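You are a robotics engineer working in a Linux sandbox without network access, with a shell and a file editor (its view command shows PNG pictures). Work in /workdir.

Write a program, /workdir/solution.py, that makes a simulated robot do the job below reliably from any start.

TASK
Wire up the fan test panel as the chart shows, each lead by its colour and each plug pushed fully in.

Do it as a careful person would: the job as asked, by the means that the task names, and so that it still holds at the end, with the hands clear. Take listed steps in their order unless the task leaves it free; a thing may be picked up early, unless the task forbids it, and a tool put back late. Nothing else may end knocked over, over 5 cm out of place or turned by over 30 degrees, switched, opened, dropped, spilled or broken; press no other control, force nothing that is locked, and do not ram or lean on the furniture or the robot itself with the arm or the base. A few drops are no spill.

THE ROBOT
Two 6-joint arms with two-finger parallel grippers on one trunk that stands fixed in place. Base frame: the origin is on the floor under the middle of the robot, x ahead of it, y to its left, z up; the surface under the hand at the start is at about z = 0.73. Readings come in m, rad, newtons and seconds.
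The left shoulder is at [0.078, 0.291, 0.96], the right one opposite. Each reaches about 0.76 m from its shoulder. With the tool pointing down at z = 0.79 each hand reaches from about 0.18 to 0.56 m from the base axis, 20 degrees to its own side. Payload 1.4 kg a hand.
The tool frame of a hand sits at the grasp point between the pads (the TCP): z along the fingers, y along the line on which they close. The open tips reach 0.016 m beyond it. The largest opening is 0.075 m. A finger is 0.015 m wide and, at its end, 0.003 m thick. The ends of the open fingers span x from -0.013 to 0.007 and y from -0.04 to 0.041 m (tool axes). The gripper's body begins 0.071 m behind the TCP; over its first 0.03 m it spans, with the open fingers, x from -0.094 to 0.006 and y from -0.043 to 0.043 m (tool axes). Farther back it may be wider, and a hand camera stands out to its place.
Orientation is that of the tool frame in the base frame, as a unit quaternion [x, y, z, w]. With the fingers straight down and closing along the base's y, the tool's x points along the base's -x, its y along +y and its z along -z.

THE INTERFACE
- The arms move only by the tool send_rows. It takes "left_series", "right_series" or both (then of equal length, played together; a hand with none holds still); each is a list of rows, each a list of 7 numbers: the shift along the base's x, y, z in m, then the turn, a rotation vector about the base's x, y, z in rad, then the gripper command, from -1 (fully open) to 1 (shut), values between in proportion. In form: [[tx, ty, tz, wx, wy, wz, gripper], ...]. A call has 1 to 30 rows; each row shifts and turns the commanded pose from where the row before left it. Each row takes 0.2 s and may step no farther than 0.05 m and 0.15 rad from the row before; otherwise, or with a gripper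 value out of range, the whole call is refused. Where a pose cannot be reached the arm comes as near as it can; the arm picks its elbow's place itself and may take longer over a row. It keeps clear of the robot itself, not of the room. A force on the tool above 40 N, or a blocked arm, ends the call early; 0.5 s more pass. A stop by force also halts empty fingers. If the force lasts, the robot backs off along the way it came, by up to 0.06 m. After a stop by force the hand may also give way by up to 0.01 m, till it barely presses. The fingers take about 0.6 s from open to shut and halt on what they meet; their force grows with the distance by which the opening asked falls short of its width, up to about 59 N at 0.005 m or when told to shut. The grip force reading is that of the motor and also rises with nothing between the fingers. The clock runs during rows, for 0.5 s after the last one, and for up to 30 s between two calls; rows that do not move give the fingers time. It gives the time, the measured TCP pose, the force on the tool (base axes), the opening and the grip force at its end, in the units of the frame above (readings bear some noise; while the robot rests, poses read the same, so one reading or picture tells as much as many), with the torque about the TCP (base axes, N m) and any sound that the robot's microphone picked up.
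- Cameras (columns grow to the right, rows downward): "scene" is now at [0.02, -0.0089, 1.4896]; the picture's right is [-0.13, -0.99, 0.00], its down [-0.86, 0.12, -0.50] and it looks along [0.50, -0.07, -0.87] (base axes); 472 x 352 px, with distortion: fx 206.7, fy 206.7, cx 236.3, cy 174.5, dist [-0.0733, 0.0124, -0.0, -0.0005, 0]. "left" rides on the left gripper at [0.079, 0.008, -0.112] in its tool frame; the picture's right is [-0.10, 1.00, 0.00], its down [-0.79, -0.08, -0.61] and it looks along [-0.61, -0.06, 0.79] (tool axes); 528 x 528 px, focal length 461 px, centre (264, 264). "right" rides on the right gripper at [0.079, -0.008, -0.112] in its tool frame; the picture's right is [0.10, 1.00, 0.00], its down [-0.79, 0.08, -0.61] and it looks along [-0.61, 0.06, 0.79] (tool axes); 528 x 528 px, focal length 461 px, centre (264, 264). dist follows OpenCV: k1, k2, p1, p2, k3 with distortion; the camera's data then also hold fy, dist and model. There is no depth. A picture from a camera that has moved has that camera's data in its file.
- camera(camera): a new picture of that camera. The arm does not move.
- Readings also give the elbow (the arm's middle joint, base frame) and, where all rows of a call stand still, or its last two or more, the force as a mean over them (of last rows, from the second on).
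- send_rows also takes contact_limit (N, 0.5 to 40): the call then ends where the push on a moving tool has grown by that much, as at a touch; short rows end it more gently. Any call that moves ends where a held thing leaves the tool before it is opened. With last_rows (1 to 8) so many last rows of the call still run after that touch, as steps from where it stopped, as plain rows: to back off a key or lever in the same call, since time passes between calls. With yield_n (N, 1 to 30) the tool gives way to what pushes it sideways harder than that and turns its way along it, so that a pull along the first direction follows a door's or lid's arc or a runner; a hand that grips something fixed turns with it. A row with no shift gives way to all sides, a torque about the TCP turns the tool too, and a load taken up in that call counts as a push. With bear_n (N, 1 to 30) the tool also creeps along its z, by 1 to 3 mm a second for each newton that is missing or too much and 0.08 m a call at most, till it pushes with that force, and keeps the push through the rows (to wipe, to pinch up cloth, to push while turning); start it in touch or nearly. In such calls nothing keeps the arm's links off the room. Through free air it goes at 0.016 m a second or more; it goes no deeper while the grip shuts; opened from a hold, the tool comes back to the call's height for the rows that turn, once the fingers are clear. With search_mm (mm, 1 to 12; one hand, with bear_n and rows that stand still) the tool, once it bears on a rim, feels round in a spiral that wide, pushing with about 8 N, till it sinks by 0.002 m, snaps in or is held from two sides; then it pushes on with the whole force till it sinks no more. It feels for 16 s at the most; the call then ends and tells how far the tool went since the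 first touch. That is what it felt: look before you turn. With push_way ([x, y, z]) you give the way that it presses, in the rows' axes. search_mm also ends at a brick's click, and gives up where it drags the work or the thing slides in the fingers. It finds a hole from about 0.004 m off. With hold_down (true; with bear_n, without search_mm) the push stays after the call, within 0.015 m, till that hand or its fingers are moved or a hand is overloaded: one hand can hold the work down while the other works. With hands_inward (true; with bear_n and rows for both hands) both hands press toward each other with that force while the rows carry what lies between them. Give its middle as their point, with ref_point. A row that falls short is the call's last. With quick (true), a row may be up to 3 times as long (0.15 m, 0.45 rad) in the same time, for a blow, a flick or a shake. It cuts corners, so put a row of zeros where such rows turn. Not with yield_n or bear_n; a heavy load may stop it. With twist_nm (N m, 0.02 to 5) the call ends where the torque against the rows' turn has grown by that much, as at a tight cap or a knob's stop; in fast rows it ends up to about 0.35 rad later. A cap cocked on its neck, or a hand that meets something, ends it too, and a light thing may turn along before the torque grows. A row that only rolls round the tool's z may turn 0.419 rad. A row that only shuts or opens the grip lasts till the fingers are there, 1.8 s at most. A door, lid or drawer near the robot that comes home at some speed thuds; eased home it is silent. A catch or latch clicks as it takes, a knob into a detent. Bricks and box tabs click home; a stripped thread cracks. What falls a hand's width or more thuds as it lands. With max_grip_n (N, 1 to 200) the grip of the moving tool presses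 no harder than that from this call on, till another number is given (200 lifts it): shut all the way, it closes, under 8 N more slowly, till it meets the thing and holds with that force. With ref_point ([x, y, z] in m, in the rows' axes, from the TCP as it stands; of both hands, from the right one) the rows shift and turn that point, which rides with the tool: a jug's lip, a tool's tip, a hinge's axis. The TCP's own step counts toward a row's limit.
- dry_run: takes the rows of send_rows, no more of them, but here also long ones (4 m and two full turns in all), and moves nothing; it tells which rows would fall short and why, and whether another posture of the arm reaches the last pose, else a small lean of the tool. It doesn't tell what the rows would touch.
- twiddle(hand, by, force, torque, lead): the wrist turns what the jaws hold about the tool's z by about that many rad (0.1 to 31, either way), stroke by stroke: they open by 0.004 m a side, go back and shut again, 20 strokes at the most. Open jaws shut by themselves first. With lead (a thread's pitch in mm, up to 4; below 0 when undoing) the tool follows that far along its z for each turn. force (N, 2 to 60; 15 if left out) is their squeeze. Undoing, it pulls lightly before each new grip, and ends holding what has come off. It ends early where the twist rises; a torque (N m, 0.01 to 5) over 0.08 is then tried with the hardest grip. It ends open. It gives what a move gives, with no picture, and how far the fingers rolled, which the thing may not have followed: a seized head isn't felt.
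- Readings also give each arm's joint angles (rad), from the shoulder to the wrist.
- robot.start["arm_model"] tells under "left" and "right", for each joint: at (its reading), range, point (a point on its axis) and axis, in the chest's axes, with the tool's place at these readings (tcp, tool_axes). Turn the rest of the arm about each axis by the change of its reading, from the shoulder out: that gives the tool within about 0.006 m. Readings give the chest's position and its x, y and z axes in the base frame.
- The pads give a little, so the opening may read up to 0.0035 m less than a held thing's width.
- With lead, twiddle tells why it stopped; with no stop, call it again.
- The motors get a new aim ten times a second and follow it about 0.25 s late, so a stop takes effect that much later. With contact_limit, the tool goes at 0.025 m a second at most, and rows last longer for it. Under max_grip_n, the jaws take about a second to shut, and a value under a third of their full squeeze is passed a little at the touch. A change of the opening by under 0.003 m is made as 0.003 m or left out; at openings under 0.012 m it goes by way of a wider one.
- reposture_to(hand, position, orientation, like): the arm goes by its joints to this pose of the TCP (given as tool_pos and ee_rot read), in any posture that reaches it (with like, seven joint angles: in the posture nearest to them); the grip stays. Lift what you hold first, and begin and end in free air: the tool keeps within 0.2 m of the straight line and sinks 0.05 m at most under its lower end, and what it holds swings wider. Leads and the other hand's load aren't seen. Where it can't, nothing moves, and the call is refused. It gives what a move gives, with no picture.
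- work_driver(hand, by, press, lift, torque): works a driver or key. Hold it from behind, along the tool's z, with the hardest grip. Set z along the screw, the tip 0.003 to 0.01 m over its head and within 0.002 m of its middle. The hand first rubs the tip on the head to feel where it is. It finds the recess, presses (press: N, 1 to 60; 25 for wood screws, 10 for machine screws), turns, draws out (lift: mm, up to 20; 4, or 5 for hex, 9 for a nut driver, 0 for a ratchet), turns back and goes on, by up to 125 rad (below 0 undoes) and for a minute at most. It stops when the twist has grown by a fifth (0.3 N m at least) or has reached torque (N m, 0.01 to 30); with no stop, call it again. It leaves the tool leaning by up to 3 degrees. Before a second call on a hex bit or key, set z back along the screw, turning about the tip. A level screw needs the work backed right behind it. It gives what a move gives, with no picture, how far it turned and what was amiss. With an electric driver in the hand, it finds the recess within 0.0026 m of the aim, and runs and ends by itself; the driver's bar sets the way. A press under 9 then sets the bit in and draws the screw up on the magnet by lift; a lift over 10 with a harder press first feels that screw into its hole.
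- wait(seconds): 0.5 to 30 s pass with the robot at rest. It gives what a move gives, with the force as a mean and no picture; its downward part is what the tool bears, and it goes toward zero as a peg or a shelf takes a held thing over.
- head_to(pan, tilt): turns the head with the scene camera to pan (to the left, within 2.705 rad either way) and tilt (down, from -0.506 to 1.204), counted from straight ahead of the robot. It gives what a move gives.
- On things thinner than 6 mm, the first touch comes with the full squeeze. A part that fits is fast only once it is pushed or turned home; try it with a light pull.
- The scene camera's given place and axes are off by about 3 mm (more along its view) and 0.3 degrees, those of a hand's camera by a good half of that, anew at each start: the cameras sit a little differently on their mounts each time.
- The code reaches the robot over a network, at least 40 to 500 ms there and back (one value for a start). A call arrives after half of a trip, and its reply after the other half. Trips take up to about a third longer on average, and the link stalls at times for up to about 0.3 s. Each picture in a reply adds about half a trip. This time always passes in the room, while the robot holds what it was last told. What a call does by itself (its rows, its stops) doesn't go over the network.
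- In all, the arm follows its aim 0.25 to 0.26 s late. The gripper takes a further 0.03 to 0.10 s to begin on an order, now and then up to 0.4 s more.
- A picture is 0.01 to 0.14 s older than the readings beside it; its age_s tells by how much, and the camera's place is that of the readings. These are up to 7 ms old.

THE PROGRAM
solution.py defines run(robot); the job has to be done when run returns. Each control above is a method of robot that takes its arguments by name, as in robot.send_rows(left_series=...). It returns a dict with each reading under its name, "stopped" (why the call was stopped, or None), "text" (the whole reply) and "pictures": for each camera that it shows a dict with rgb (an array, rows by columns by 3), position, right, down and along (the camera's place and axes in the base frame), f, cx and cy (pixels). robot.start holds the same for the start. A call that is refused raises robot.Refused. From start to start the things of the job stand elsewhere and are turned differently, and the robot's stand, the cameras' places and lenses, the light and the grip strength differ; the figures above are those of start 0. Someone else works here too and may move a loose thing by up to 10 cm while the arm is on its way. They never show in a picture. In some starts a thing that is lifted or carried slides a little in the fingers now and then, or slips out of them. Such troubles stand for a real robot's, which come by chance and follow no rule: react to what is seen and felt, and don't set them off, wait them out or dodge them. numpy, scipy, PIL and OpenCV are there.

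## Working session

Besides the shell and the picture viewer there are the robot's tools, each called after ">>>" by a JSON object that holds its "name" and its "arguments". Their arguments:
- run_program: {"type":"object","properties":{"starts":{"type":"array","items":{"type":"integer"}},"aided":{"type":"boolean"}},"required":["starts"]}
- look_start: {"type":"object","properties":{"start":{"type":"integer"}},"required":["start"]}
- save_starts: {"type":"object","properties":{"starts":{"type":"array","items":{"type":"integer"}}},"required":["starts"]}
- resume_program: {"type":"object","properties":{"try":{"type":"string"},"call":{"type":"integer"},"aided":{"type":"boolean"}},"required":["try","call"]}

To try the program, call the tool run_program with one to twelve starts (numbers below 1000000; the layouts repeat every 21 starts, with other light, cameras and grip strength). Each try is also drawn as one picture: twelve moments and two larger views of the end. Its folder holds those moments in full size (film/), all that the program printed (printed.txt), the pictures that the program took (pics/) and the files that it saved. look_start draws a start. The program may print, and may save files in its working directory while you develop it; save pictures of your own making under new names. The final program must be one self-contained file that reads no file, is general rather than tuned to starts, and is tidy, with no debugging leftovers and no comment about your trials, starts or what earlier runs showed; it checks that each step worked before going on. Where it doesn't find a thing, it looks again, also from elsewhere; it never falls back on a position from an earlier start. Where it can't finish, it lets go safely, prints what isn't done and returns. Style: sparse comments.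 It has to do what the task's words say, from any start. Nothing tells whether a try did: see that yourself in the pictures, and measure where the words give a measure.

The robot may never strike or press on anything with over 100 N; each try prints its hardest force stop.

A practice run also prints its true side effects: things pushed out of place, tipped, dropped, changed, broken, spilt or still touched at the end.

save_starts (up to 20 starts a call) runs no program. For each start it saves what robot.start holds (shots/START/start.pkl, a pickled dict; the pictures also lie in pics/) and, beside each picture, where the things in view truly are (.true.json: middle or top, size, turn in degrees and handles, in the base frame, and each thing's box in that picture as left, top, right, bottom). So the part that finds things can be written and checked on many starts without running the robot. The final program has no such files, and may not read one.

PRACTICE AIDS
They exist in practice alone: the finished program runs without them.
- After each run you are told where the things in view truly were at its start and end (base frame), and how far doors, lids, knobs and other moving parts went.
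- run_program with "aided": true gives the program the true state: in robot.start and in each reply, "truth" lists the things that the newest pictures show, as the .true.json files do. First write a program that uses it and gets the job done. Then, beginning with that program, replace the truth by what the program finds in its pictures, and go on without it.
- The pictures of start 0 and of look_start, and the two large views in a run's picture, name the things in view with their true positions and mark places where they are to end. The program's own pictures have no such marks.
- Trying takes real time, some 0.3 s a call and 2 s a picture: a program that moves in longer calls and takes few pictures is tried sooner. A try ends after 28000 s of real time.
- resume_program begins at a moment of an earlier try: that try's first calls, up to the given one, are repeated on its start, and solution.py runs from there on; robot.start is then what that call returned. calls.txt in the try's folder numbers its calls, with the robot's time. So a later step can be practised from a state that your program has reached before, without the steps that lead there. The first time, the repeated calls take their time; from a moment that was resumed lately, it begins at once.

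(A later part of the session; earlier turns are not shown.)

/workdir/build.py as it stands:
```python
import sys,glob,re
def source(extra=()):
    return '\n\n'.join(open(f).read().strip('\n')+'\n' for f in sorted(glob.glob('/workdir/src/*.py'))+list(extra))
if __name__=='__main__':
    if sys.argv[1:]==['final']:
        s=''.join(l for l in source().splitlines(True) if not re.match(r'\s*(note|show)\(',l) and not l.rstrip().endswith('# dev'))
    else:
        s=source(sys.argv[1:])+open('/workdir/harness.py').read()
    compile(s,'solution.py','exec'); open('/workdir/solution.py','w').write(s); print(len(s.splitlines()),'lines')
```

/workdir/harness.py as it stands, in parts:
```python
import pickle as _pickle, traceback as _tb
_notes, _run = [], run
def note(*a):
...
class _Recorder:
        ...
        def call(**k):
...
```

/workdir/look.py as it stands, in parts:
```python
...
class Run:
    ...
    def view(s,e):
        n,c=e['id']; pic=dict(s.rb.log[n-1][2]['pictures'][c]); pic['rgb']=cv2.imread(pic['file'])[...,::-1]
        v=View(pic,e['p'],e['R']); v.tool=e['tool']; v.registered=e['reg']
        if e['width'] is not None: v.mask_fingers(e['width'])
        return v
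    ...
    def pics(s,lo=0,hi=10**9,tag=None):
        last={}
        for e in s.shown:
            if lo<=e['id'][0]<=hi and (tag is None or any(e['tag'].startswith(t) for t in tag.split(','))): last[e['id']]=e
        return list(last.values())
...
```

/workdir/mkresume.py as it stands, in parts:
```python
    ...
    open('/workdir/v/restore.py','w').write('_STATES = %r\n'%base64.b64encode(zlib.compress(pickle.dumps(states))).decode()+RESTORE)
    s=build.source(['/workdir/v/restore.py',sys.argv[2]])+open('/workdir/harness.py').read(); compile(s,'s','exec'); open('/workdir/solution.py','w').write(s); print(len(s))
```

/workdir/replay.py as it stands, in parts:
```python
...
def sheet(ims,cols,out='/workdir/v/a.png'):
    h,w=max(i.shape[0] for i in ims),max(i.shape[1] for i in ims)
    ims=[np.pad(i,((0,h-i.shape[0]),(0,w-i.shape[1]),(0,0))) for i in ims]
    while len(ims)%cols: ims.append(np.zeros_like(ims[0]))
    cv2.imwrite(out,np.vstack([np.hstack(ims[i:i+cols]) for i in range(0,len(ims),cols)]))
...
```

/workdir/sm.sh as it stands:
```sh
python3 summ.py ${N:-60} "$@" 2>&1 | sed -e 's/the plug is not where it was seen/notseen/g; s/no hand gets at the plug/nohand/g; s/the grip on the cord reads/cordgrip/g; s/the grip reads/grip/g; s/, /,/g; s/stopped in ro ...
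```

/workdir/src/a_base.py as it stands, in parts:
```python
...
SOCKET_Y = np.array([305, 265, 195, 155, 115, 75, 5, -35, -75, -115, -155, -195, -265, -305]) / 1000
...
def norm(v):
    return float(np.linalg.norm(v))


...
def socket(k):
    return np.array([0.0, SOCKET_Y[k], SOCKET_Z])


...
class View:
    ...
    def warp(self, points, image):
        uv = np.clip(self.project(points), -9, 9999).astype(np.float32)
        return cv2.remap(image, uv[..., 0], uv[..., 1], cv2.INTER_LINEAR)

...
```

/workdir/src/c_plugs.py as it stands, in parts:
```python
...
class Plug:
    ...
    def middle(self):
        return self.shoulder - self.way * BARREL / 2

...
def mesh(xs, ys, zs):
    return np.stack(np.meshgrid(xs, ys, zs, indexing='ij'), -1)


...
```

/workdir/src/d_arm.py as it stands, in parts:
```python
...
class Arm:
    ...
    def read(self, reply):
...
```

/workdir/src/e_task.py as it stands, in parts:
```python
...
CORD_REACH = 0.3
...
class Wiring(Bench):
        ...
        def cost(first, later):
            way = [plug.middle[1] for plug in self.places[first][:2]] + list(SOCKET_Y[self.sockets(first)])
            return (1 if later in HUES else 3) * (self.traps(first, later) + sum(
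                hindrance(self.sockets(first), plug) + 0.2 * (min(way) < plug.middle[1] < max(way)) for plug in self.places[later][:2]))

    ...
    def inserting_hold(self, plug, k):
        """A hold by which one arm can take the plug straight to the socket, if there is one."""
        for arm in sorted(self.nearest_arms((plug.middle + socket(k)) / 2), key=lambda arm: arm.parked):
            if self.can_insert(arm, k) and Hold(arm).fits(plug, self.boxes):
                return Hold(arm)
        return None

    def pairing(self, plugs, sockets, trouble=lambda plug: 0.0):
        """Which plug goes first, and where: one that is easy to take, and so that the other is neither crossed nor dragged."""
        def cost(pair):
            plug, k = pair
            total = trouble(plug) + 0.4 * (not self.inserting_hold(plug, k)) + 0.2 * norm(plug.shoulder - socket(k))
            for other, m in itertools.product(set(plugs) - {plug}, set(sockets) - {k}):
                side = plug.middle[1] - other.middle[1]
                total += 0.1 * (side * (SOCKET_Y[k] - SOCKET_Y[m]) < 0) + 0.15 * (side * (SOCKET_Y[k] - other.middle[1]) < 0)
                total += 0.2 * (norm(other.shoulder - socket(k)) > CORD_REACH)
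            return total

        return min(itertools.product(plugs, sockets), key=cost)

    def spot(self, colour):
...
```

```bash
cd /workdir; sed -n 380,680p src/e_task.py
```

```text
        hold, held = (self.cord_hold(view, plug, k) if by_cord or not hold else None) or (hold, plug)
        self.tried.append(plug)
        if not hold:
            raise Setback('no hand gets at the plug')
        return hold, held

    # Handling

    def pick(self, hold, plug):
        arm = hold.arm
        self.use(arm)
        way = arm.route(hold.pose(plug, 0.065), self.boxes)
        for _ in range(3):
            arm.move(*way, hold.pose(plug, 0.025), grip=OPENING, settle=1)
            view = self.look(arm)
            fit = refit(view, plug)
            show(view, fit, tag='hover')
            if fit is None:
                raise Setback('the plug is not where it was seen')
            note('hover', fit.score, (fit.shoulder - plug.shoulder) * 1000, np.degrees(wrap(fit.yaw - plug.yaw)), 'tilt', np.degrees(fit.tilt))
            settled = norm(fit.shoulder - plug.shoulder) < 0.007 and norm(fit.way - plug.way) < 0.12
            plug, way = fit, []
            if settled:
                break
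        arm.reach(hold.pose(plug, 0.012), hold.pose(plug), step=0.012)
        own = plug.into(*arm.pose)
        arm.set_grip(0)
        arm.held = arm.grasped = Plug(plug.colour, own.shoulder * [1, 0, 1], unit(own.way * [1, 0, 1]))
        if not 0.0105 < arm.width < 0.0133:
            raise Setback(f'the grip reads {arm.width * 1000:.1f} mm')
        back = next((back for back in (0.025, 0.012) if arm.reaches(hold.pose(plug, 0, back), hold.pose(plug, hold.hanging, back))), 0)
        arm.move(hold.pose(plug, 0.008, back), hold.pose(plug, hold.hanging, back), step=0.025)
        self.check_held(arm)

    def pinch(self, hold, plug):
        """Takes the cord and draws its plug out from under whatever lies on it."""
        arm = hold.arm
        self.use(arm)
        arm.move(*arm.route(hold.pose(plug, 0.065), self.boxes), hold.pose(plug, 0.03), grip=hold.opening, settle=1)
        view = self.look(arm)
        across = np.arange(-0.014, 0.0141, 0.0005)
        patch = plug.points(mesh(np.linspace(-0.006, 0.006, 5) - hold.length, across, 0))
        profile = gaussian_filter1d(view.at(view.project(patch), colours(view).of[plug.colour] * view.free).mean(0)[:, 0], 3)
        show(view, plug, tag='hover cord')
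        note('cord', profile.max(), across[profile.argmax()] * 1000)
        if profile.max() < 0.4:
            raise Setback('the cord is not where it was seen')
        plug = Plug(plug.colour, plug.points(Y * across[np.argmax(profile - 20 * abs(across))]), plug.way)
        arm.reach(hold.pose(plug, 0.012), hold.pose(plug), step=0.012)
        arm.set_grip(0)
        note('pinched', arm.width * 1000)
        if not 0.001 < arm.width < 0.006:
            raise Setback(f'the grip on the cord reads {arm.width * 1000:.1f} mm')
        back = next((back for back in (0.06, 0.04, 0.02) if arm.reaches(hold.pose(plug, 0.01, back), hold.pose(plug, hold.hanging, back))), 0)
        arm.move(hold.pose(plug, 0.012, back), hold.pose(plug, hold.hanging, back), step=0.02)
        show(self.look(arm), tag='drawn')  # dev
        if arm.width < 0.001:
            raise Setback('the cord has left the fingers')

    def check_held(self, arm):
        """Looks at the plug in the hand, since it may have slid."""
        view = self.look(arm)
        if arm.width < 0.009:
            raise Setback('the plug has left the fingers')
        guess = arm.grasped.out_of(*view.tool)
        fit = fit_plug(view, guess, [0.0012, 0.0005, 0.0012, 0.01, 0.02], False)
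        wide = fit_plug(view, guess, [0.003, 0.0005, 0.004, 0.01, 0.12], False)
        note('fits', fit and fit.score, wide and wide.score, wide and (wide.tip - guess.tip) * 1000)
        if wide and wide.score > max(0.5, fit.score + 0.25 if fit else 0):
            fit, arm.grasped = wide, wide.into(*view.tool)
            note('SLID', (wide.tip - guess.tip) * 1000)
        show(view, fit, tag='held')
        if fit and fit.score > 0.35:
            arm.held = fit.into(*view.tool)
        note('held', arm.held.shoulder * 1000, arm.held.way, 'tip', arm.tip * 1000)
        return view

    def carry(self, arm, goal):
        """Poses that take what the hand holds over the wired leads to above the goal, clear of the sockets."""
        p, R = arm.pose
        start, above = ((np.array([min(p[0], -0.1), p[1], max(p[2], CARRY_Z)]), R) for p, R in ((p, R), goal))
        start = start if arm.reaches(start, margin=0.0) else (p, R)
        return [start] + arm.route(above if arm.reaches(above, margin=0.0) else goal, self.boxes, start)

    def put_down(self, hold, spot):
        poses = hold.laying(spot)
        hold.arm.haul(*self.carry(hold.arm, poses[0]), poses[0])
        hold.arm.move(*poses[1:], step=0.03)
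        self.let_go(hold.arm)
        self.places[spot.colour].insert(0, spot)

    def let_go(self, arm):
        """Opens the fingers and draws them off by the first way that is within reach."""
        p, R = arm.pose
        arm.held, arm.push = None, np.zeros(6)
        arm.send(arm.rows_to(arm.q, grip=OPENING - 0.002) + arm.still(2))
        inward = 0.03 * np.sign(self.calibration.to_panel(arm.chain.points[0], R)[0][1] - p[1])
        for back, aside in ((1, 0), (0, 0), (1, inward)):
            poses = (p + R @ [0.008, 0, -0.02] * [back, back, 1], R), (np.r_[p[:2] + [-0.02 * back, aside], max(p[2], 0.05) + 0.045], R)
            if arm.reaches(*poses, margin=0.0):
                return arm.move(*poses, step=0.025)

    def approach(self, arm, k):
        """Ends with the pin just before the socket, the shoulder's backlash taken up the way the push will load it."""
        goal = plug_pose(arm.held, socket(k) + [-0.006, 0, -0.004])
        side = np.sign((self.calibration.to_base(*goal)[0] - arm.chain.points[0])[1])
        return [(goal[0] + [-0.03, 0.005 * side, 0.01], goal[1]), (goal[0] + [-0.008, 0.004 * side, 0], goal[1]), goal]

    def slide_held(self, arm, view, distance):
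        """Moves the estimate of the held plug along the line of sight, where the picture tells least."""
        ray = arm.tip - view.p
        shift = (ray / ray[0] * distance) @ arm.pose[1]
        arm.held, arm.grasped = (Plug(plug.colour, plug.shoulder + shift, plug.way) for plug in (arm.held, arm.grasped))

    def drive(self, arm, k, depth, force):
        """Pushes the plug along the socket's axis, bearing down more and more to free a jam. Tells whether it snapped."""
        base, rest = (arm.lead(*plug_pose(arm.held, socket(k) + X * x), arm.q)[0] for x in (depth + FLEX * force, depth))
        rows = arm.loaded(base, force, 0.04 * force)
        for share in (0.0, 0.06, 0.12, 0.18, 0.24):
            rows += arm.loaded(base, force, -share * force)
        return 'snap' in arm.send(rows + arm.loaded(rest, 1.0) + arm.still(1))[1]

    def touch(self, arm, goal):
        """Sets the pin on the face at the goal."""
        for _ in range(3):
            self.check_held(arm)
            if abs((attitude(0, PITCH) @ arm.held.way)[2]) > 0.25:
                raise Setback('the plug has turned in the fingers')
            arm.steer(goal)
            arm.press(TOUCH)
            view = self.check_held(arm)
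            note('touch', (arm.tip - goal) * 1000)
            if abs(arm.tip[1] - goal[1]) < 0.0016:
                arm.slide(goal[2])
                return view
            arm.press(0.0)
        raise Setback('the pin cannot be aimed')

    def enter(self, arm, k):
        """Gets the pin into the socket's mouth. Tells whether it has snapped home already."""
        poses = self.approach(arm, k)
        arm.haul(*self.carry(arm, poses[0]), poses[0])
        for offset in ([0, 0], [0, -0.8], [0, 1.5], [1.8, 0], [-1.8, 0], [0, -2.2]):
            arm.move(*self.approach(arm, k)[1:])
            view = self.touch(arm, socket(k) + np.r_[0, offset[0], offset[1] - 0.4] / 1000)
            touched = arm.tip[0]
            snapped = self.drive(arm, k, 0.006, 13)
            note('test', NAMES[k], 'touched', touched * 1000, 'tip', (arm.tip - socket(k)) * 1000, snapped)
            if snapped or arm.tip[0] > min(touched + 0.0035, 0.0065):
                return snapped
            self.slide_held(arm, view, float(np.clip(0.001 - touched, -0.002, 0.002)))
        raise Setback('the pin did not find the socket')

    def seat(self, arm, k, forces=(23, 27, 31, 34, 34)):
        """Pushes harder and harder till the plug snaps home."""
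        for force in forces:
            snapped = self.drive(arm, k, 0.01, force)
            off = arm.tip - socket(k)
            note('seat', force, 'tip', off * 1000, 'snap' * snapped)
            if snapped or off[0] < 0.003 or norm(off[1:]) > 0.009:
                break
        return snapped

    def insert(self, arm, k):
        snapped = self.enter(arm, k) or self.seat(arm, k)
        note('RESULT', NAMES[k], snapped)
        if not snapped and arm.tip[0] < 0.007:
            raise Setback('the plug did not go in')
        self.taken.add(k)
        if snapped:
            self.snapped.add(k)
        self.let_go(arm)

    def push_home(self, k, gap):
        """Takes a plug that sticks in its socket and pushes it again."""
        arm = next(arm for arm in self.nearest_arms(socket(k)) if self.can_insert(arm, k))
        plug = Plug(self.chart[k], socket(k) - X * gap, X)
        p, R = Hold(arm).pose(plug)
        self.use(arm)
        arm.move(*arm.route((p + [-0.02, 0, 0.045], R), self.boxes), grip=OPENING - 0.002, settle=1)
        self.look(arm)
        arm.reach((p + R @ [0.008, 0, -0.02], R), (p, R), step=0.015)
        own = plug.into(*arm.pose)
        arm.set_grip(0)
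        arm.held = arm.grasped = Plug(plug.colour, own.shoulder * [1, 0, 1], own.way)
        before = arm.tip[0]
        if arm.width > 0.009 and (self.seat(arm, k, (26, 31, 34)) or k in self.snapped and arm.tip[0] < before + 0.002):
            self.done.add(k)
        self.let_go(arm)

    def advance(self, colour):
        """One step with a lead: a plug goes into its socket, or to a place from which it can."""
        view, plugs = self.spot(colour)
        free = self.free_sockets(colour)
        plug, k = self.pairing(plugs, free, lambda plug: 0.5 * min(cover(view, plug), 2) + 0.3 * self.tries_at(plug))
        if self.laid and self.laid[1] in free:
            plug, k = next(((plug, self.laid[1]) for plug in plugs if norm(plug.middle - self.laid[0].middle) < 0.05), (plug, k))
        self.trapped.setdefault(colour, any(self.traps(self.chart[m], colour) for m in self.taken))
        direct, self.laid = self.inserting_hold(plug, k), None
        hold, held = self.choose_hold(view, plug, k, direct)
        spot = None if hold is direct else self.handy_spot(plug, hold, k)
        landing = self.trapped[colour] and len(free) == 2 and not hold.length and self.landing(plug, hold.arm, k)
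        (self.pinch if hold.length else self.pick)(hold, held)
        self.places[colour].remove(plug)
        if landing:
            note('HOIST', colour, landing.shoulder * 1000)
            hold.arm.haul(*hoisting(hold.arm, plug.middle[1], landing.middle[1]), film=self.film)
            self.places[colour], self.trapped[colour] = [landing], False
        if spot:
            note('MOVE', colour, NAMES[k], 'by cord' if hold.length else 'by barrel', spot.shoulder * 1000)
            self.put_down(hold, spot)
            self.laid = spot, k
        else:
            self.insert(hold.arm, k)

    def film(self):  # dev
        show(self.head_view(), tag='film')  # dev

    def recover(self):
        """Lays down whatever a hand holds and lifts the hand."""
        for arm in self.arms:
            p, R = arm.pose
            if arm.grip == 0 and arm.width > 0.001 and p[2] > 0.03:
                for x, own in itertools.product((min(p[0], -0.12), -0.1, p[0], p[0] + 0.04), (R, attitude(0, 0.23))):
                    poses = (np.r_[x, p[1:]], own), (np.r_[x, p[1], 0.021], own)
                    if arm.reaches(*poses, margin=0.0) and clearance(poses[1], OPENING, PANEL) > 0:
                        arm.send(arm.rows(*poses, step=0.03))
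                        break
            if arm.held:
                lying = arm.held.out_of(*arm.pose)
                self.places[lying.colour].insert(0, Plug(lying.colour, lying.shoulder, lying.way, 1.0))
            if arm.grip == 0 and arm.width > 0.001 or arm.pose[0][2] < 0.08:
                self.let_go(arm)
            arm.held = None

    def attempt(self, step, *arguments):
        try:
            return step(*arguments)
        except Setback as setback:
            note('SETBACK', setback)
            if isinstance(setback, Caught):
                self.trapped[self.tried[-1].colour] = True
        try:
            self.recover()
        except Setback as setback:
            note('SETBACK in recovery', setback)

    def inspect(self):
        """Looks at every plug in the panel; one that has come out is wired anew, one that stands off is pushed again."""
        gaps = {}
        for k in sorted(self.taken):
            for aside in (0.02, -0.02, 0.05):
                if k not in gaps:
                    place = socket(k) - 0.04 * X - aside * Y
                    view = self.attempt(self.overview, self.nearest_arms(place), place)
                    gaps = {**(self.socket_gaps(view, self.taken) if view else {}), **gaps}
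                    show(view, tag='inspect') if view else None  # dev
        for k in sorted(self.taken):
            if gaps.get(k) == np.inf:
                self.taken, self.snapped, self.done = (own - {k} for own in (self.taken, self.snapped, self.done))
            elif k in self.snapped and gaps.get(k, 0) < 0.0023:
                self.done.add(k)
            elif k not in self.done:
                note('PUSH AGAIN', NAMES[k], gaps.get(k))
                self.attempt(self.push_home, k, max(gaps.get(k, 0.003), 0))

    def work(self):
        self.find_panel()
        self.calibrate()
        order = self.order()
        note('ORDER', order)
        for _ in range(3):
            for colour in order:
                if self.free_sockets(colour) and self.taken:
                    self.attempt(self.refresh)
                for _ in range(10):
                    if self.free_sockets(colour):
                        self.attempt(self.advance, colour)
            self.inspect()
            if len(self.done) == len(NAMES):
                break
        for arm in self.arms:
            self.attempt(self.park, arm)
        show(self.head_view(), tag='end')  # dev


def run(robot):
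    job = Wiring(robot)
    try:
        job.work()
    except Setback as setback:
        print('Stopped:', setback)
    missing = [name for k, name in enumerate(NAMES) if k not in job.done]
    print('Not done: ' + ', '.join(missing) if missing else 'All leads are wired.')
```

```bash
cd /workdir; cp -r src src_v4; sh sm.sh runs/015_start0 runs/015_start1 | cut -c1-2500; cat summ.py; cat timeline.py | head -50
```

```text
Traceback (most recent call last):
  File "/workdir/summ.py",line 26,in <module>
    L=summ(n); print(n,L[0],'|'.join(l.strip() for l in L[1:int(sys.argv[1])]),len(L))
  File "/workdir/summ.py",line 4,in summ
    for l in open(f'runs/{n}/notes.txt'):
             ~~~~^^^^^^^^^^^^^^^^^^^^^^^
FileNotFoundError: [Errno 2] No such file or directory: 'runs/runs/015_start0/notes.txt'
import sys,re
def summ(n,limit=10**9):
    out=[];call=0
    for l in open(f'runs/{n}/notes.txt'):
        m=re.match(r'\s+#(\d+) ',l)
        if m: call=int(m[1])
        w=l.split()
        if not w: continue
        nums=lambda: [round(float(v)) for v in l.split('[')[1].split(']')[0].split()[:2]]
        if w[0]=='ORDER': out.append(' '.join(re.findall(r"'(\w+)'",l))+' ::')
        elif w[0]=='PLAN': out.append('\n  #%d %s%s%s'%(call,w[1],nums(),'C' if 'by cord' in l else ''))
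        elif w[0]=='ASIDE': out.append('aside%s%s'%('C' if 'by cord' in l else '',nums()))
        elif w[0]=='HOIST': out.append('hoist%s'%nums())
        elif w[0]=='MOVE': out.append('move%s%s'%('C' if 'by cord' in l else '',nums()))
        elif w[0]=='SETBACK': out.append('!'+' '.join(w[1:])[:48])
        elif w[0]=='RESULT': out.append('=>'+w[1]+('' if w[2]=='True' else '(no snap)'))
        elif w[0]=='test': out.append('t')
        elif w[0]=='seat': out.append('s')
        elif w[0]=='SLID': out.append('slid')
        elif w[0]=='PUSH': out.append('\n  #%d again %s %s'%(call,w[2],w[3]))
        elif w[0]=='Traceback': out.append('CRASH')
    lines=' '.join(out).split('\n')
    return lines
if __name__=='__main__':
    for n in sys.argv[2:]:
        L=summ(n); print(n,L[0],'|'.join(l.strip() for l in L[1:int(sys.argv[1])]),len(L))
from look import *
ims=[]; N=int(sys.argv[1])
for n in sys.argv[2:]:
    r=Run(n); own=[]
    for e in r.pics(tag='scene,end')[:N]:
        v=r.view(e); g=mesh(np.arange(.03,-.31,-.0018),np.arange(.5,-.5,-.0018),.005)[:,:,0]
        im=v.warp(g,v.rgb)[...,::-1].astype(np.uint8).copy(); cv2.putText(im,f"{n[-7:]} #{e['id'][0]}",(3,180),0,.5,(0,255,255),1); own.append(im)
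    ims+=own+[np.zeros_like(own[0])]*(N-len(own))
k=len(sys.argv)-2
sheet([ims[c*N+i] for i in range(N) for c in range(k)],k)
```

```bash
cd /workdir; sh sm.sh 015_start0 015_start7 015_start8 | cut -c1-2500; python3 timeline.py 8 015_start0 015_start7 015_start8; cat look.py
```

```text
015_start0 black white green red yellow blue orange ::  #15 black[-57,-26] t s =>RUN|#36 black[-62,46] t s =>B|#59 white[-118,-86] t s =>LOW|#88 white[-109,-170] move[-110,0]|#104 white[-117,27] t s =>1|#130 green[-69,118] t s =>3|#158 green[-42,172] move[-130,120]|#175 green[-122,149] t s =>HIGH|#206 red[-74,258] t s =>IN|#224 red[-70,328]C moveC[-170,280]|#238 red[-233,328] t s =>L|#262 yellow[20,464] t =>2|#285 yellow[-27,338] !nohand|#289 yellow[-25,339] !nohand|#293 yellow[-25,339] !cordgrip 0.9 mm|#303 yellow[-27,335]C !nohand !no loose yellow plug was found|#353 yellow[-27,335] !nohand|#357 yellow[-27,335] !nohand|#361 yellow[-27,335] !FORCEl|#374 yellow[-42,311]C moveC[-130,80]|#391 blue[-180,-269] hoist[-100,-95] move[-70,-140]|#432 blue[-70,-139] t s =>COM|#459 blue[-166,-187] t s =>N|#490 orange[-162,-334] t s =>AUX|#515 orange[-128,-406] t s s =>A|#560 yellow[-250,83] move[-170,-80] !FORCEl|#580 yellow[-171,-53] t s =>MID 28
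015_start7 black white green red yellow blue orange ::  #15 black[-71,-58] t s =>RUN|#37 black[-75,-121] t s =>B|#60 white[-76,-109] t s =>LOW|#81 white[-32,-146] t s =>1|#105 green[-91,75] t s =>HIGH|#143 green[-54,146] t t s =>3|#173 red[-143,283] t s =>L|#199 red[-127,193] t s =>IN|#219 yellow[-92,411] t s =>2|#244 yellow[-96,337] t s =>MID|#269 blue[-99,-189] hoist[-100,125] t s =>COM|#321 blue[-140,43] !notseen|#327 blue[-128,59] slid t s s =>N|#360 orange[12,-394] t s =>A|#388 orange[-20,-452] t s =>AUX 16
015_start8 black red white green yellow blue orange ::  #15 black[-44,0] t s =>RUN|#41 black[-67,64] t =>B|#69 red[-82,262] t =>L|#102 red[-108,200] t s =>IN|#128 white[-57,-88] t =>LOW|#153 white[-46,-155] move[-70,0]|#170 white[-62,20] t s =>1|#193 green[-160,73] t =>3|#214 green[-40,-28]C !cordgrip 0.9 mm|#230 green[-51,-25]C moveC[-70,20]|#250 green[-57,61] t =>HIGH|#278 yellow[-101,432] t s =>2|#305 yellow[-79,360] t s =>MID|#335 blue[-122,-263] hoist[-100,-55] t s =>COM|#394 blue[-146,-224] !a pose is out of reach|#400 blue[-146,-222] t slid t s =>N|#448 orange[-8,-377] t s =>AUX|#474 orange[5,-444] t s =>A 19
from replay import *
G=load(build.source(),None,quiet=True); globals().update({k:v for k,v in G.items() if k not in('run','shown')})
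class Run:
    def __init__(s,name):
        s.d='/workdir/runs/'+name; s.rb=Fake(s.d); s.shown=pickle.load(open(s.d+'/shown.pkl','rb'))
    def view(s,e):
        n,c=e['id']; pic=dict(s.rb.log[n-1][2]['pictures'][c]); pic['rgb']=cv2.imread(pic['file'])[...,::-1]
        v=View(pic,e['p'],e['R']); v.tool=e['tool']; v.registered=e['reg']
        if e['width'] is not None: v.mask_fingers(e['width'])
        return v
    def plugs(s,e): return [Plug(*p) for p in e['plugs']]
    def truth(s,e): return s.rb.log[e['id'][0]-1][2].get('truth')
    def at(s,n): return [e for e in s.shown if e['id'][0]==n][-1]
    def pics(s,lo=0,hi=10**9,tag=None):
        last={}
        for e in s.shown:
            if lo<=e['id'][0]<=hi and (tag is None or any(e['tag'].startswith(t) for t in tag.split(','))): last[e['id']]=e
        return list(last.values())
    def draw(s,e,crop=None,scale=1,plugs=None,v=None):
        v=v or s.view(e)
        if v.dist is not None: crop,scale=(70,135,400,285),max(2,scale)
        return render(G,(e['id'][0],v,s.plugs(e) if plugs is None else plugs,s.d.split('start')[-1]+' '+e['tag'],(v.p,v.R)),crop or (0,130,528,528),scale)
if __name__=='__main__':
    r=Run(sys.argv[1]); es=r.pics(int(sys.argv[2]),int(sys.argv[3]),sys.argv[4] if len(sys.argv)>4 else None)
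    ims=[r.draw(e) for e in es[:16]]; ims=[cv2.resize(i,(528,int(528*i.shape[0]/i.shape[1]))) for i in ims]; sheet(ims,4 if len(ims)>9 else 3); print(len(es))
```

View /workdir/v/a.png

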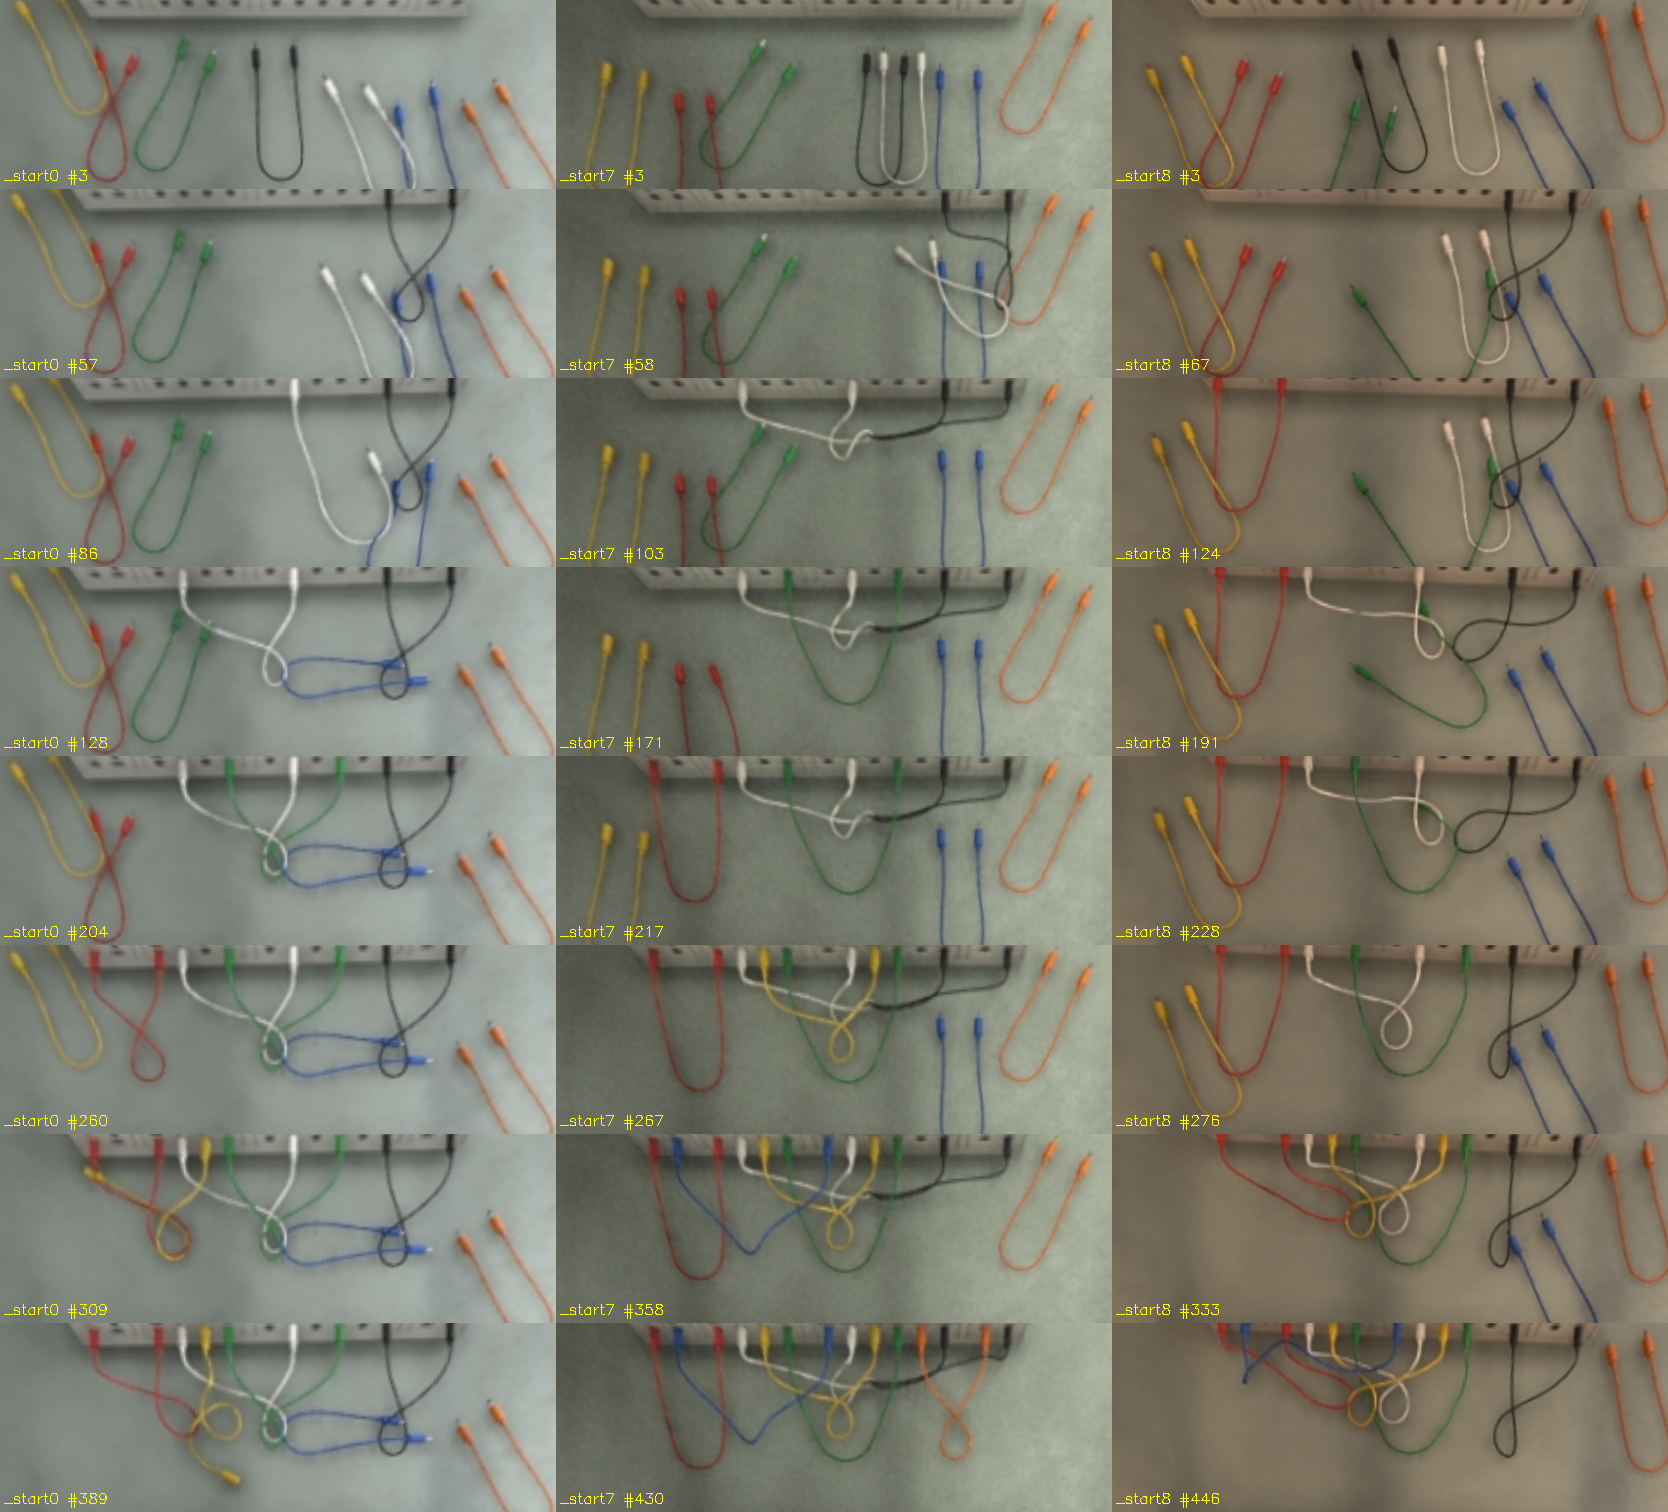

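```bash
cd /workdir; cat g59.py; ls runs | tr '\n' ' '; ls shots | tr '\n' ' '; cat replay.py
```

```text
import time
from look import *
import replay
for s in range(12):
    rb=Fake(f'/workdir/runs/014_start{s}'); H=load(build.source(),rb,True)
    job=H['Wiring'](rb); job.find_panel(); job.calibrate(); t=time.time()
    order=job.order(); out=[]
    for n,c in enumerate(order):
        ps=job.places[c][:2]; plug,k=job.pairing(ps,job.free_sockets(c)); d=job.inserting_hold(plug,k)
        tr=any(job.traps(o,c) for o in order[:n]); w=''
        if tr:
            arm=d.arm if d else job.nearest_arms(plug.middle)[0]
            ys=[y for y in SOCKET_Y[k]+np.arange(-.2,.21,.04) if H['hoisting'](arm,plug.middle[1],y)]
            hs=[H['hoisting'](arm,plug.middle[1],y) for y in ys]
            w=' T'+(' %d..%d top %s from %s'%(ys[0]*1000,ys[-1]*1000,sorted({round(h[1][0][2],2) for h in hs}),round(hs[0][1][0][1]*1000)) if ys else ' NONE')
        out.append('%s(%s>%s %s%s)'%(c[:3],'L' if plug.middle[1]==max(p.middle[1] for p in ps) else 'R',NAMES[k],d.arm.side[0] if d else '-',w))
    print(s,(job.calibration.x[:2]*1000).round(),*out,round(time.time()-t))
002_start1 003_start0 004_start0 004_start10 004_start2 005_start10 005_start2 006_start0 006_start10 006_start2 007_start10 007_start2 008_start0 008_start10 008_start2 008_start3 008_start4 008_start5 009_start0 010_start2 010_start4 011_start2 011_start4 012_start4 013_start2 013_start4 014_start0 014_start1 014_start10 014_start11 014_start2 014_start3 014_start4 014_start5 014_start6 014_start7 014_start8 014_start9 015_start0 015_start1 015_start7 015_start8 0 1 10 11 12 13 14 15 16 17 18 19 2 3 4 5 6 7 8 9 import pickle,glob,sys,os,build,numpy as np,cv2
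np.set_printoptions(suppress=True,linewidth=200,precision=2)
class End(BaseException): pass
class Fake:
    class Refused(Exception): pass
    def __init__(s,d,upto=10**9):
        s.start,s.log=pickle.load(open(d+'/log.pkl','rb')); s.n=0; s.upto=upto
        files={c:[f for f in sorted(glob.glob(f'{d}/pics/*_{c}.png'),key=lambda f:int(os.path.basename(f).split('_')[0])) if not os.path.basename(f).startswith('000_')] for c in ('left','right','scene')}
        for name,k,r in s.log:
            if isinstance(r,dict):
                for c,p in r['pictures'].items(): p['file']=files[c].pop(0)
    def __getattr__(s,name):
        def call(**k):
            if s.n>=min(len(s.log),s.upto) or s.log[s.n][0]!=name: print('replay ends at',s.n,name); raise End
            r=s.log[s.n][2]; s.n+=1
            if isinstance(r,str): raise s.Refused(r)
            return {**r,'pictures':{c:{**p,'rgb':cv2.imread(p['file'])[...,::-1].copy()} for c,p in r['pictures'].items()}}
        return call
def fmt(*a): return ' '.join(np.array2string(np.asarray(x),precision=2,suppress_small=True,max_line_width=200) if isinstance(x,np.ndarray) else '%.3f'%x if isinstance(x,float) else str(x) for x in a)
def load(src,robot,quiet=False,keep=False):
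    G={'shown':[]}
    exec(compile(src,'sol','exec'),G)
    G['note']=(lambda *a:None) if quiet else lambda *a:print('#%d'%robot.n,fmt(*a))
    def show(view,*plugs,tag=''):
        if keep: G['shown'].append((robot.n,view,[p for p in plugs if p is not None],tag,(view.p,view.R)))
    G['show']=show
    return G
def render(G,item,crop=None,scale=2):
    n,v,plugs,tag,(v.p,v.R)=item
    hand=v.dist is None; H,W=v.grey.shape
    im=v.rgb[...,::-1].astype(np.uint8); im=cv2.resize(im[::-1,::-1] if hand else im,None,fx=scale,fy=scale,interpolation=cv2.INTER_CUBIC)
    px=lambda u:tuple(np.round((((np.array([W,H])-.5-u) if hand else u+.5)*scale-.5)).clip(-9999,9999).astype(int).tolist())
    for pl in plugs:
        pts,_=G['plug_outline'](v,pl)
        for u in v.project(pl.points(pts)): cv2.circle(im,px(u),0 if scale<3 else 1,(255,0,255),-1)
        cv2.circle(im,px(v.project(pl.shoulder+pl.way*.014)),2,(255,255,0),-1)
    for k in range(14): cv2.drawMarker(im,px(v.project(G['socket'](k))),(0,255,0),0,5)
    if crop: im=im[crop[1]*scale:crop[3]*scale,crop[0]*scale:crop[2]*scale].copy()
    cv2.putText(im,f'#{n} {tag}'+('' if v.registered or not hand else ' UNREG'),(5,18),0,.6,(0,255,255),2)
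    return im
def sheet(ims,cols,out='/workdir/v/a.png'):
    h,w=max(i.shape[0] for i in ims),max(i.shape[1] for i in ims)
    ims=[np.pad(i,((0,h-i.shape[0]),(0,w-i.shape[1]),(0,0))) for i in ims]
    while len(ims)%cols: ims.append(np.zeros_like(ims[0]))
    cv2.imwrite(out,np.vstack([np.hstack(ims[i:i+cols]) for i in range(0,len(ims),cols)]))
def replay(d,upto=10**9,own=False,extra=(),quiet=False):
    rb=Fake(d,upto)
    src=open(d+'/solution.py').read().split('import pickle as _pickle')[0] if own else build.source(extra)
    G=load(src,rb,quiet)
    try: G['run'](rb)
    except End: pass
    return G,rb
```

```bash
cd /workdir; cat > g61.py <<'E'
from look import *
ims=[]
for s in range(12):
    r=Run(f'014_start{s}'); e=r.pics(tag='scene')[0]
    v=r.view(e); g=mesh(np.arange(.08,-.36,-.0019),np.arange(.53,-.53,-.0019),.005)[:,:,0]
    im=v.warp(g,v.rgb)[...,::-1].astype(np.uint8).copy(); cv2.putText(im,f"{s}",(3,220),0,.7,(0,255,255),2); ims.append(im)
sheet(ims,3)
E
python3 g61.py
```

```text
(no output)
```

View /workdir/v/a.png

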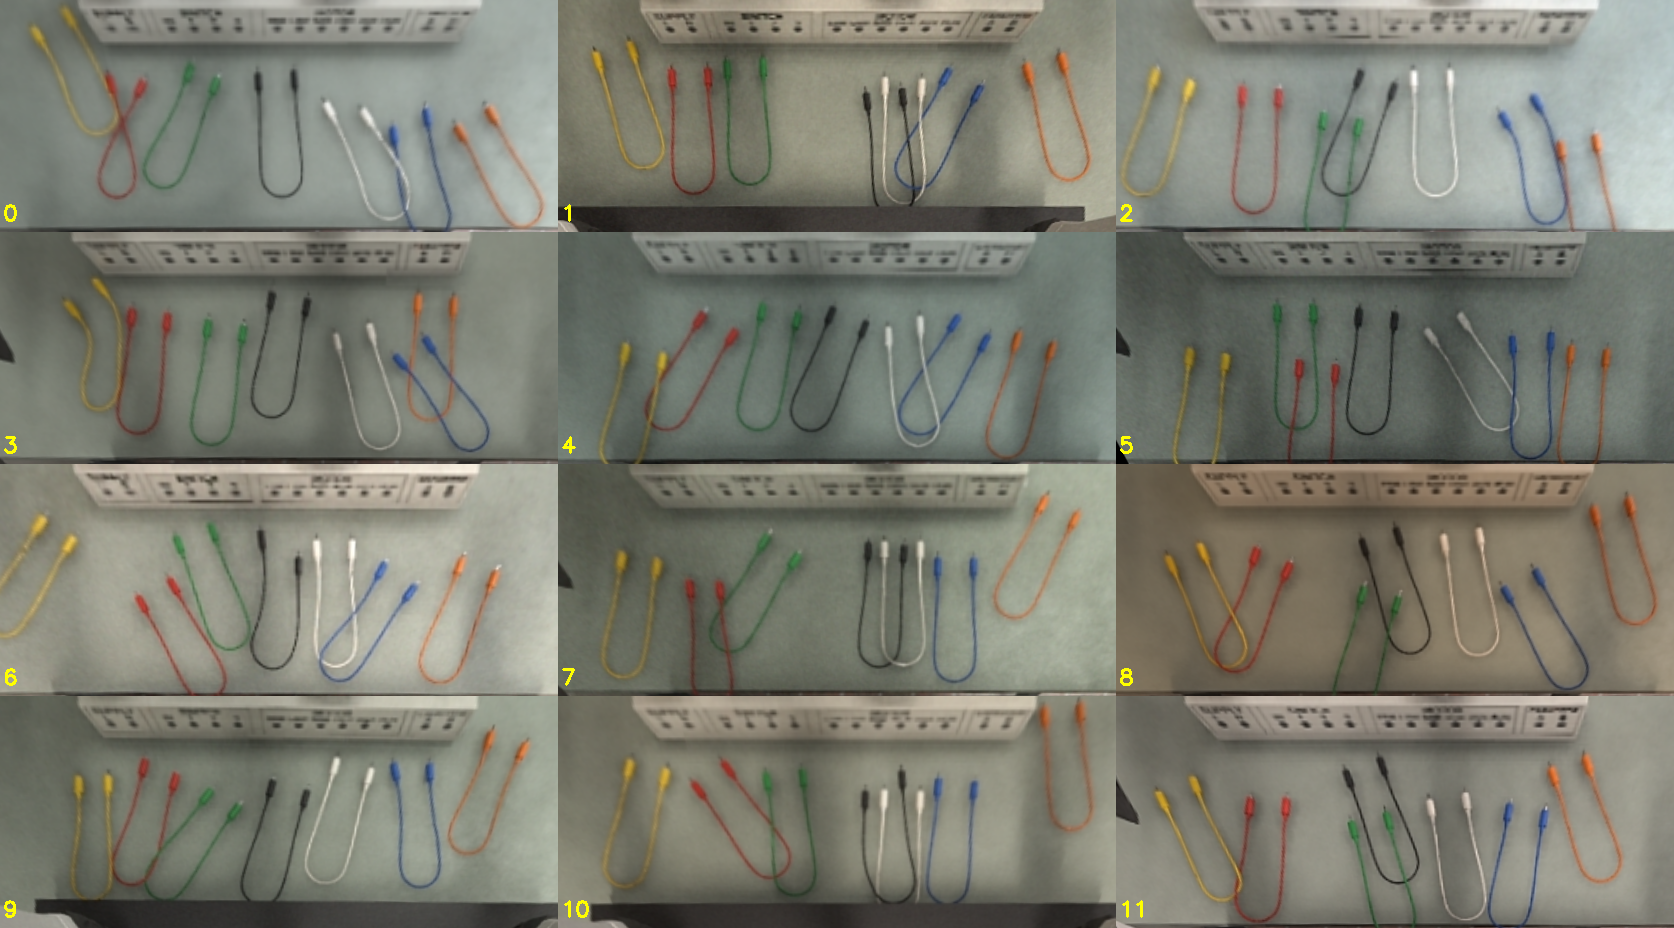

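```bash
cd /workdir; python3 - <<'E'
p='src/e_task.py'; s=open(p).read()
old=s[s.index("        def cost(pair):\n            plug, k = pair"):s.index("        return min(itertools.product(plugs, sockets), key=cost)")]
new='''        def cost(pair):
            plug, k = pair
            total = trouble(plug) + 0.4 * (not self.inserting_hold(plug, k)) + 0.2 * norm(plug.shoulder - socket(k))
            others = [other for other in plugs + self.places[plug.colour] if norm(other.middle - plug.middle) > 0.025]
            for other, m in itertools.product(others[:1], set(sockets) - {k}):
                side = plug.middle[1] - other.middle[1]
                total += 0.6 * (side * (SOCKET_Y[k] - SOCKET_Y[m]) < 0) + 0.1 * (side * (SOCKET_Y[k] - other.middle[1]) < 0)
                total += 0.2 * (norm(other.shoulder - socket(k)) > CORD_REACH)
            return total

'''
s=s.replace(old,new); open(p,'w').write(s)
p='harness.py'; s=open(p).read()
s=s.replace("        def call(**k):\n","        def call(**k):\n            if len(s.log) >= _CAP: raise RuntimeError('cap')\n").replace("_notes, _run = [], run","_notes, _run, _CAP = [], run, 850")
open(p,'w').write(s)
E
python3 g59.py
```

```text
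0 [560.  -5.] bla(L>RUN r) whi(R>LOW r) gre(L>3 l) red(L>L l) yel(L>2 l) blu(R>COM r T -195..5 top [np.float64(0.42), np.float64(0.47)] from -280) ora(L>AUX r) 2
1 [485. -49.] bla(R>B r) whi(R>LOW r) gre(L>3 l) red(L>L l) yel(L>2 l) blu(R>COM r T -155..85 top [np.float64(0.42), np.float64(0.47)] from -266) ora(L>AUX r) 2
2 [558.   8.] bla(L>RUN r) whi(L>1 l) gre(L>3 l) red(L>L l) yel(L>2 l) blu(R>COM r T -195..5 top [np.float64(0.42), np.float64(0.47)] from -268) ora(R>A r) 1
3 [553. 148.] bla(L>RUN l) red(L>L l) whi(R>LOW l) gre(L>3 l) yel(L>2 l) blu(L>N l T 65..465 top [np.float64(0.42), np.float64(0.47)] from -130) ora(R>A r) 2
4 [555.  56.] bla(L>RUN r) whi(R>LOW r) gre(R>HIGH l) red(L>L l) yel(L>2 l) blu(R>COM r T -195..-34 top [np.float64(0.42), np.float64(0.47)] from -280) ora(L>AUX r) 2
5 [544. 152.] bla(L>RUN l) red(L>L l) whi(L>1 l) gre(L>3 l) yel(L>2 l) blu(R>COM l T -155..205 top [np.float64(0.42), np.float64(0.47)] from -201) ora(L>AUX r) 1
6 [545.  49.] bla(L>RUN r) whi(R>LOW r) gre(L>3 l) red(R>IN l) blu(R>COM r T -195..-34 top [np.float64(0.42), np.float64(0.47)] from -248) ora(L>AUX r) yel(L>2 l) 2
7 [553. 148.] bla(R>B r) whi(R>LOW l) gre(R>HIGH l) red(L>L l) yel(L>2 l) blu(R>COM l T -155..205 top [np.float64(0.42), np.float64(0.47)] from -189) ora(L>A -) 2
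8 [556.  59.] bla(L>RUN r) red(L>L l) whi(R>LOW r) gre(L>3 l) yel(L>2 l) blu(R>COM r T -195..-34 top [np.float64(0.42), np.float64(0.47)] from -270) ora(L>AUX r) 3
9 [498.  60.] bla(L>RUN r) whi(R>LOW r) gre(R>HIGH l) yel(L>2 l) red(L>L l) blu(R>COM r T -195..5 top [np.float64(0.42), np.float64(0.47)] from -286) ora(R>A r) 3
10 [497.  44.] bla(R>B r) whi(R>LOW r) gre(L>3 l) yel(L>2 l) red(R>IN l) blu(R>COM r T -195..5 top [np.float64(0.42), np.float64(0.47)] from -260) ora(R>A r) 2
11 [547. 148.] bla(L>RUN l) red(R>IN l) whi(R>LOW l) gre(L>3 l) yel(L>2 l) blu(R>COM l T -155..205 top [np.float64(0.42), np.float64(0.47)] from -197) ora(L>AUX r) 2
```

```bash
cd /workdir; python3 build.py; python3 undefined.py
```

```text
1883 lines
undefined set()
unknown attrs set()
unused {'__getattr__'}
```

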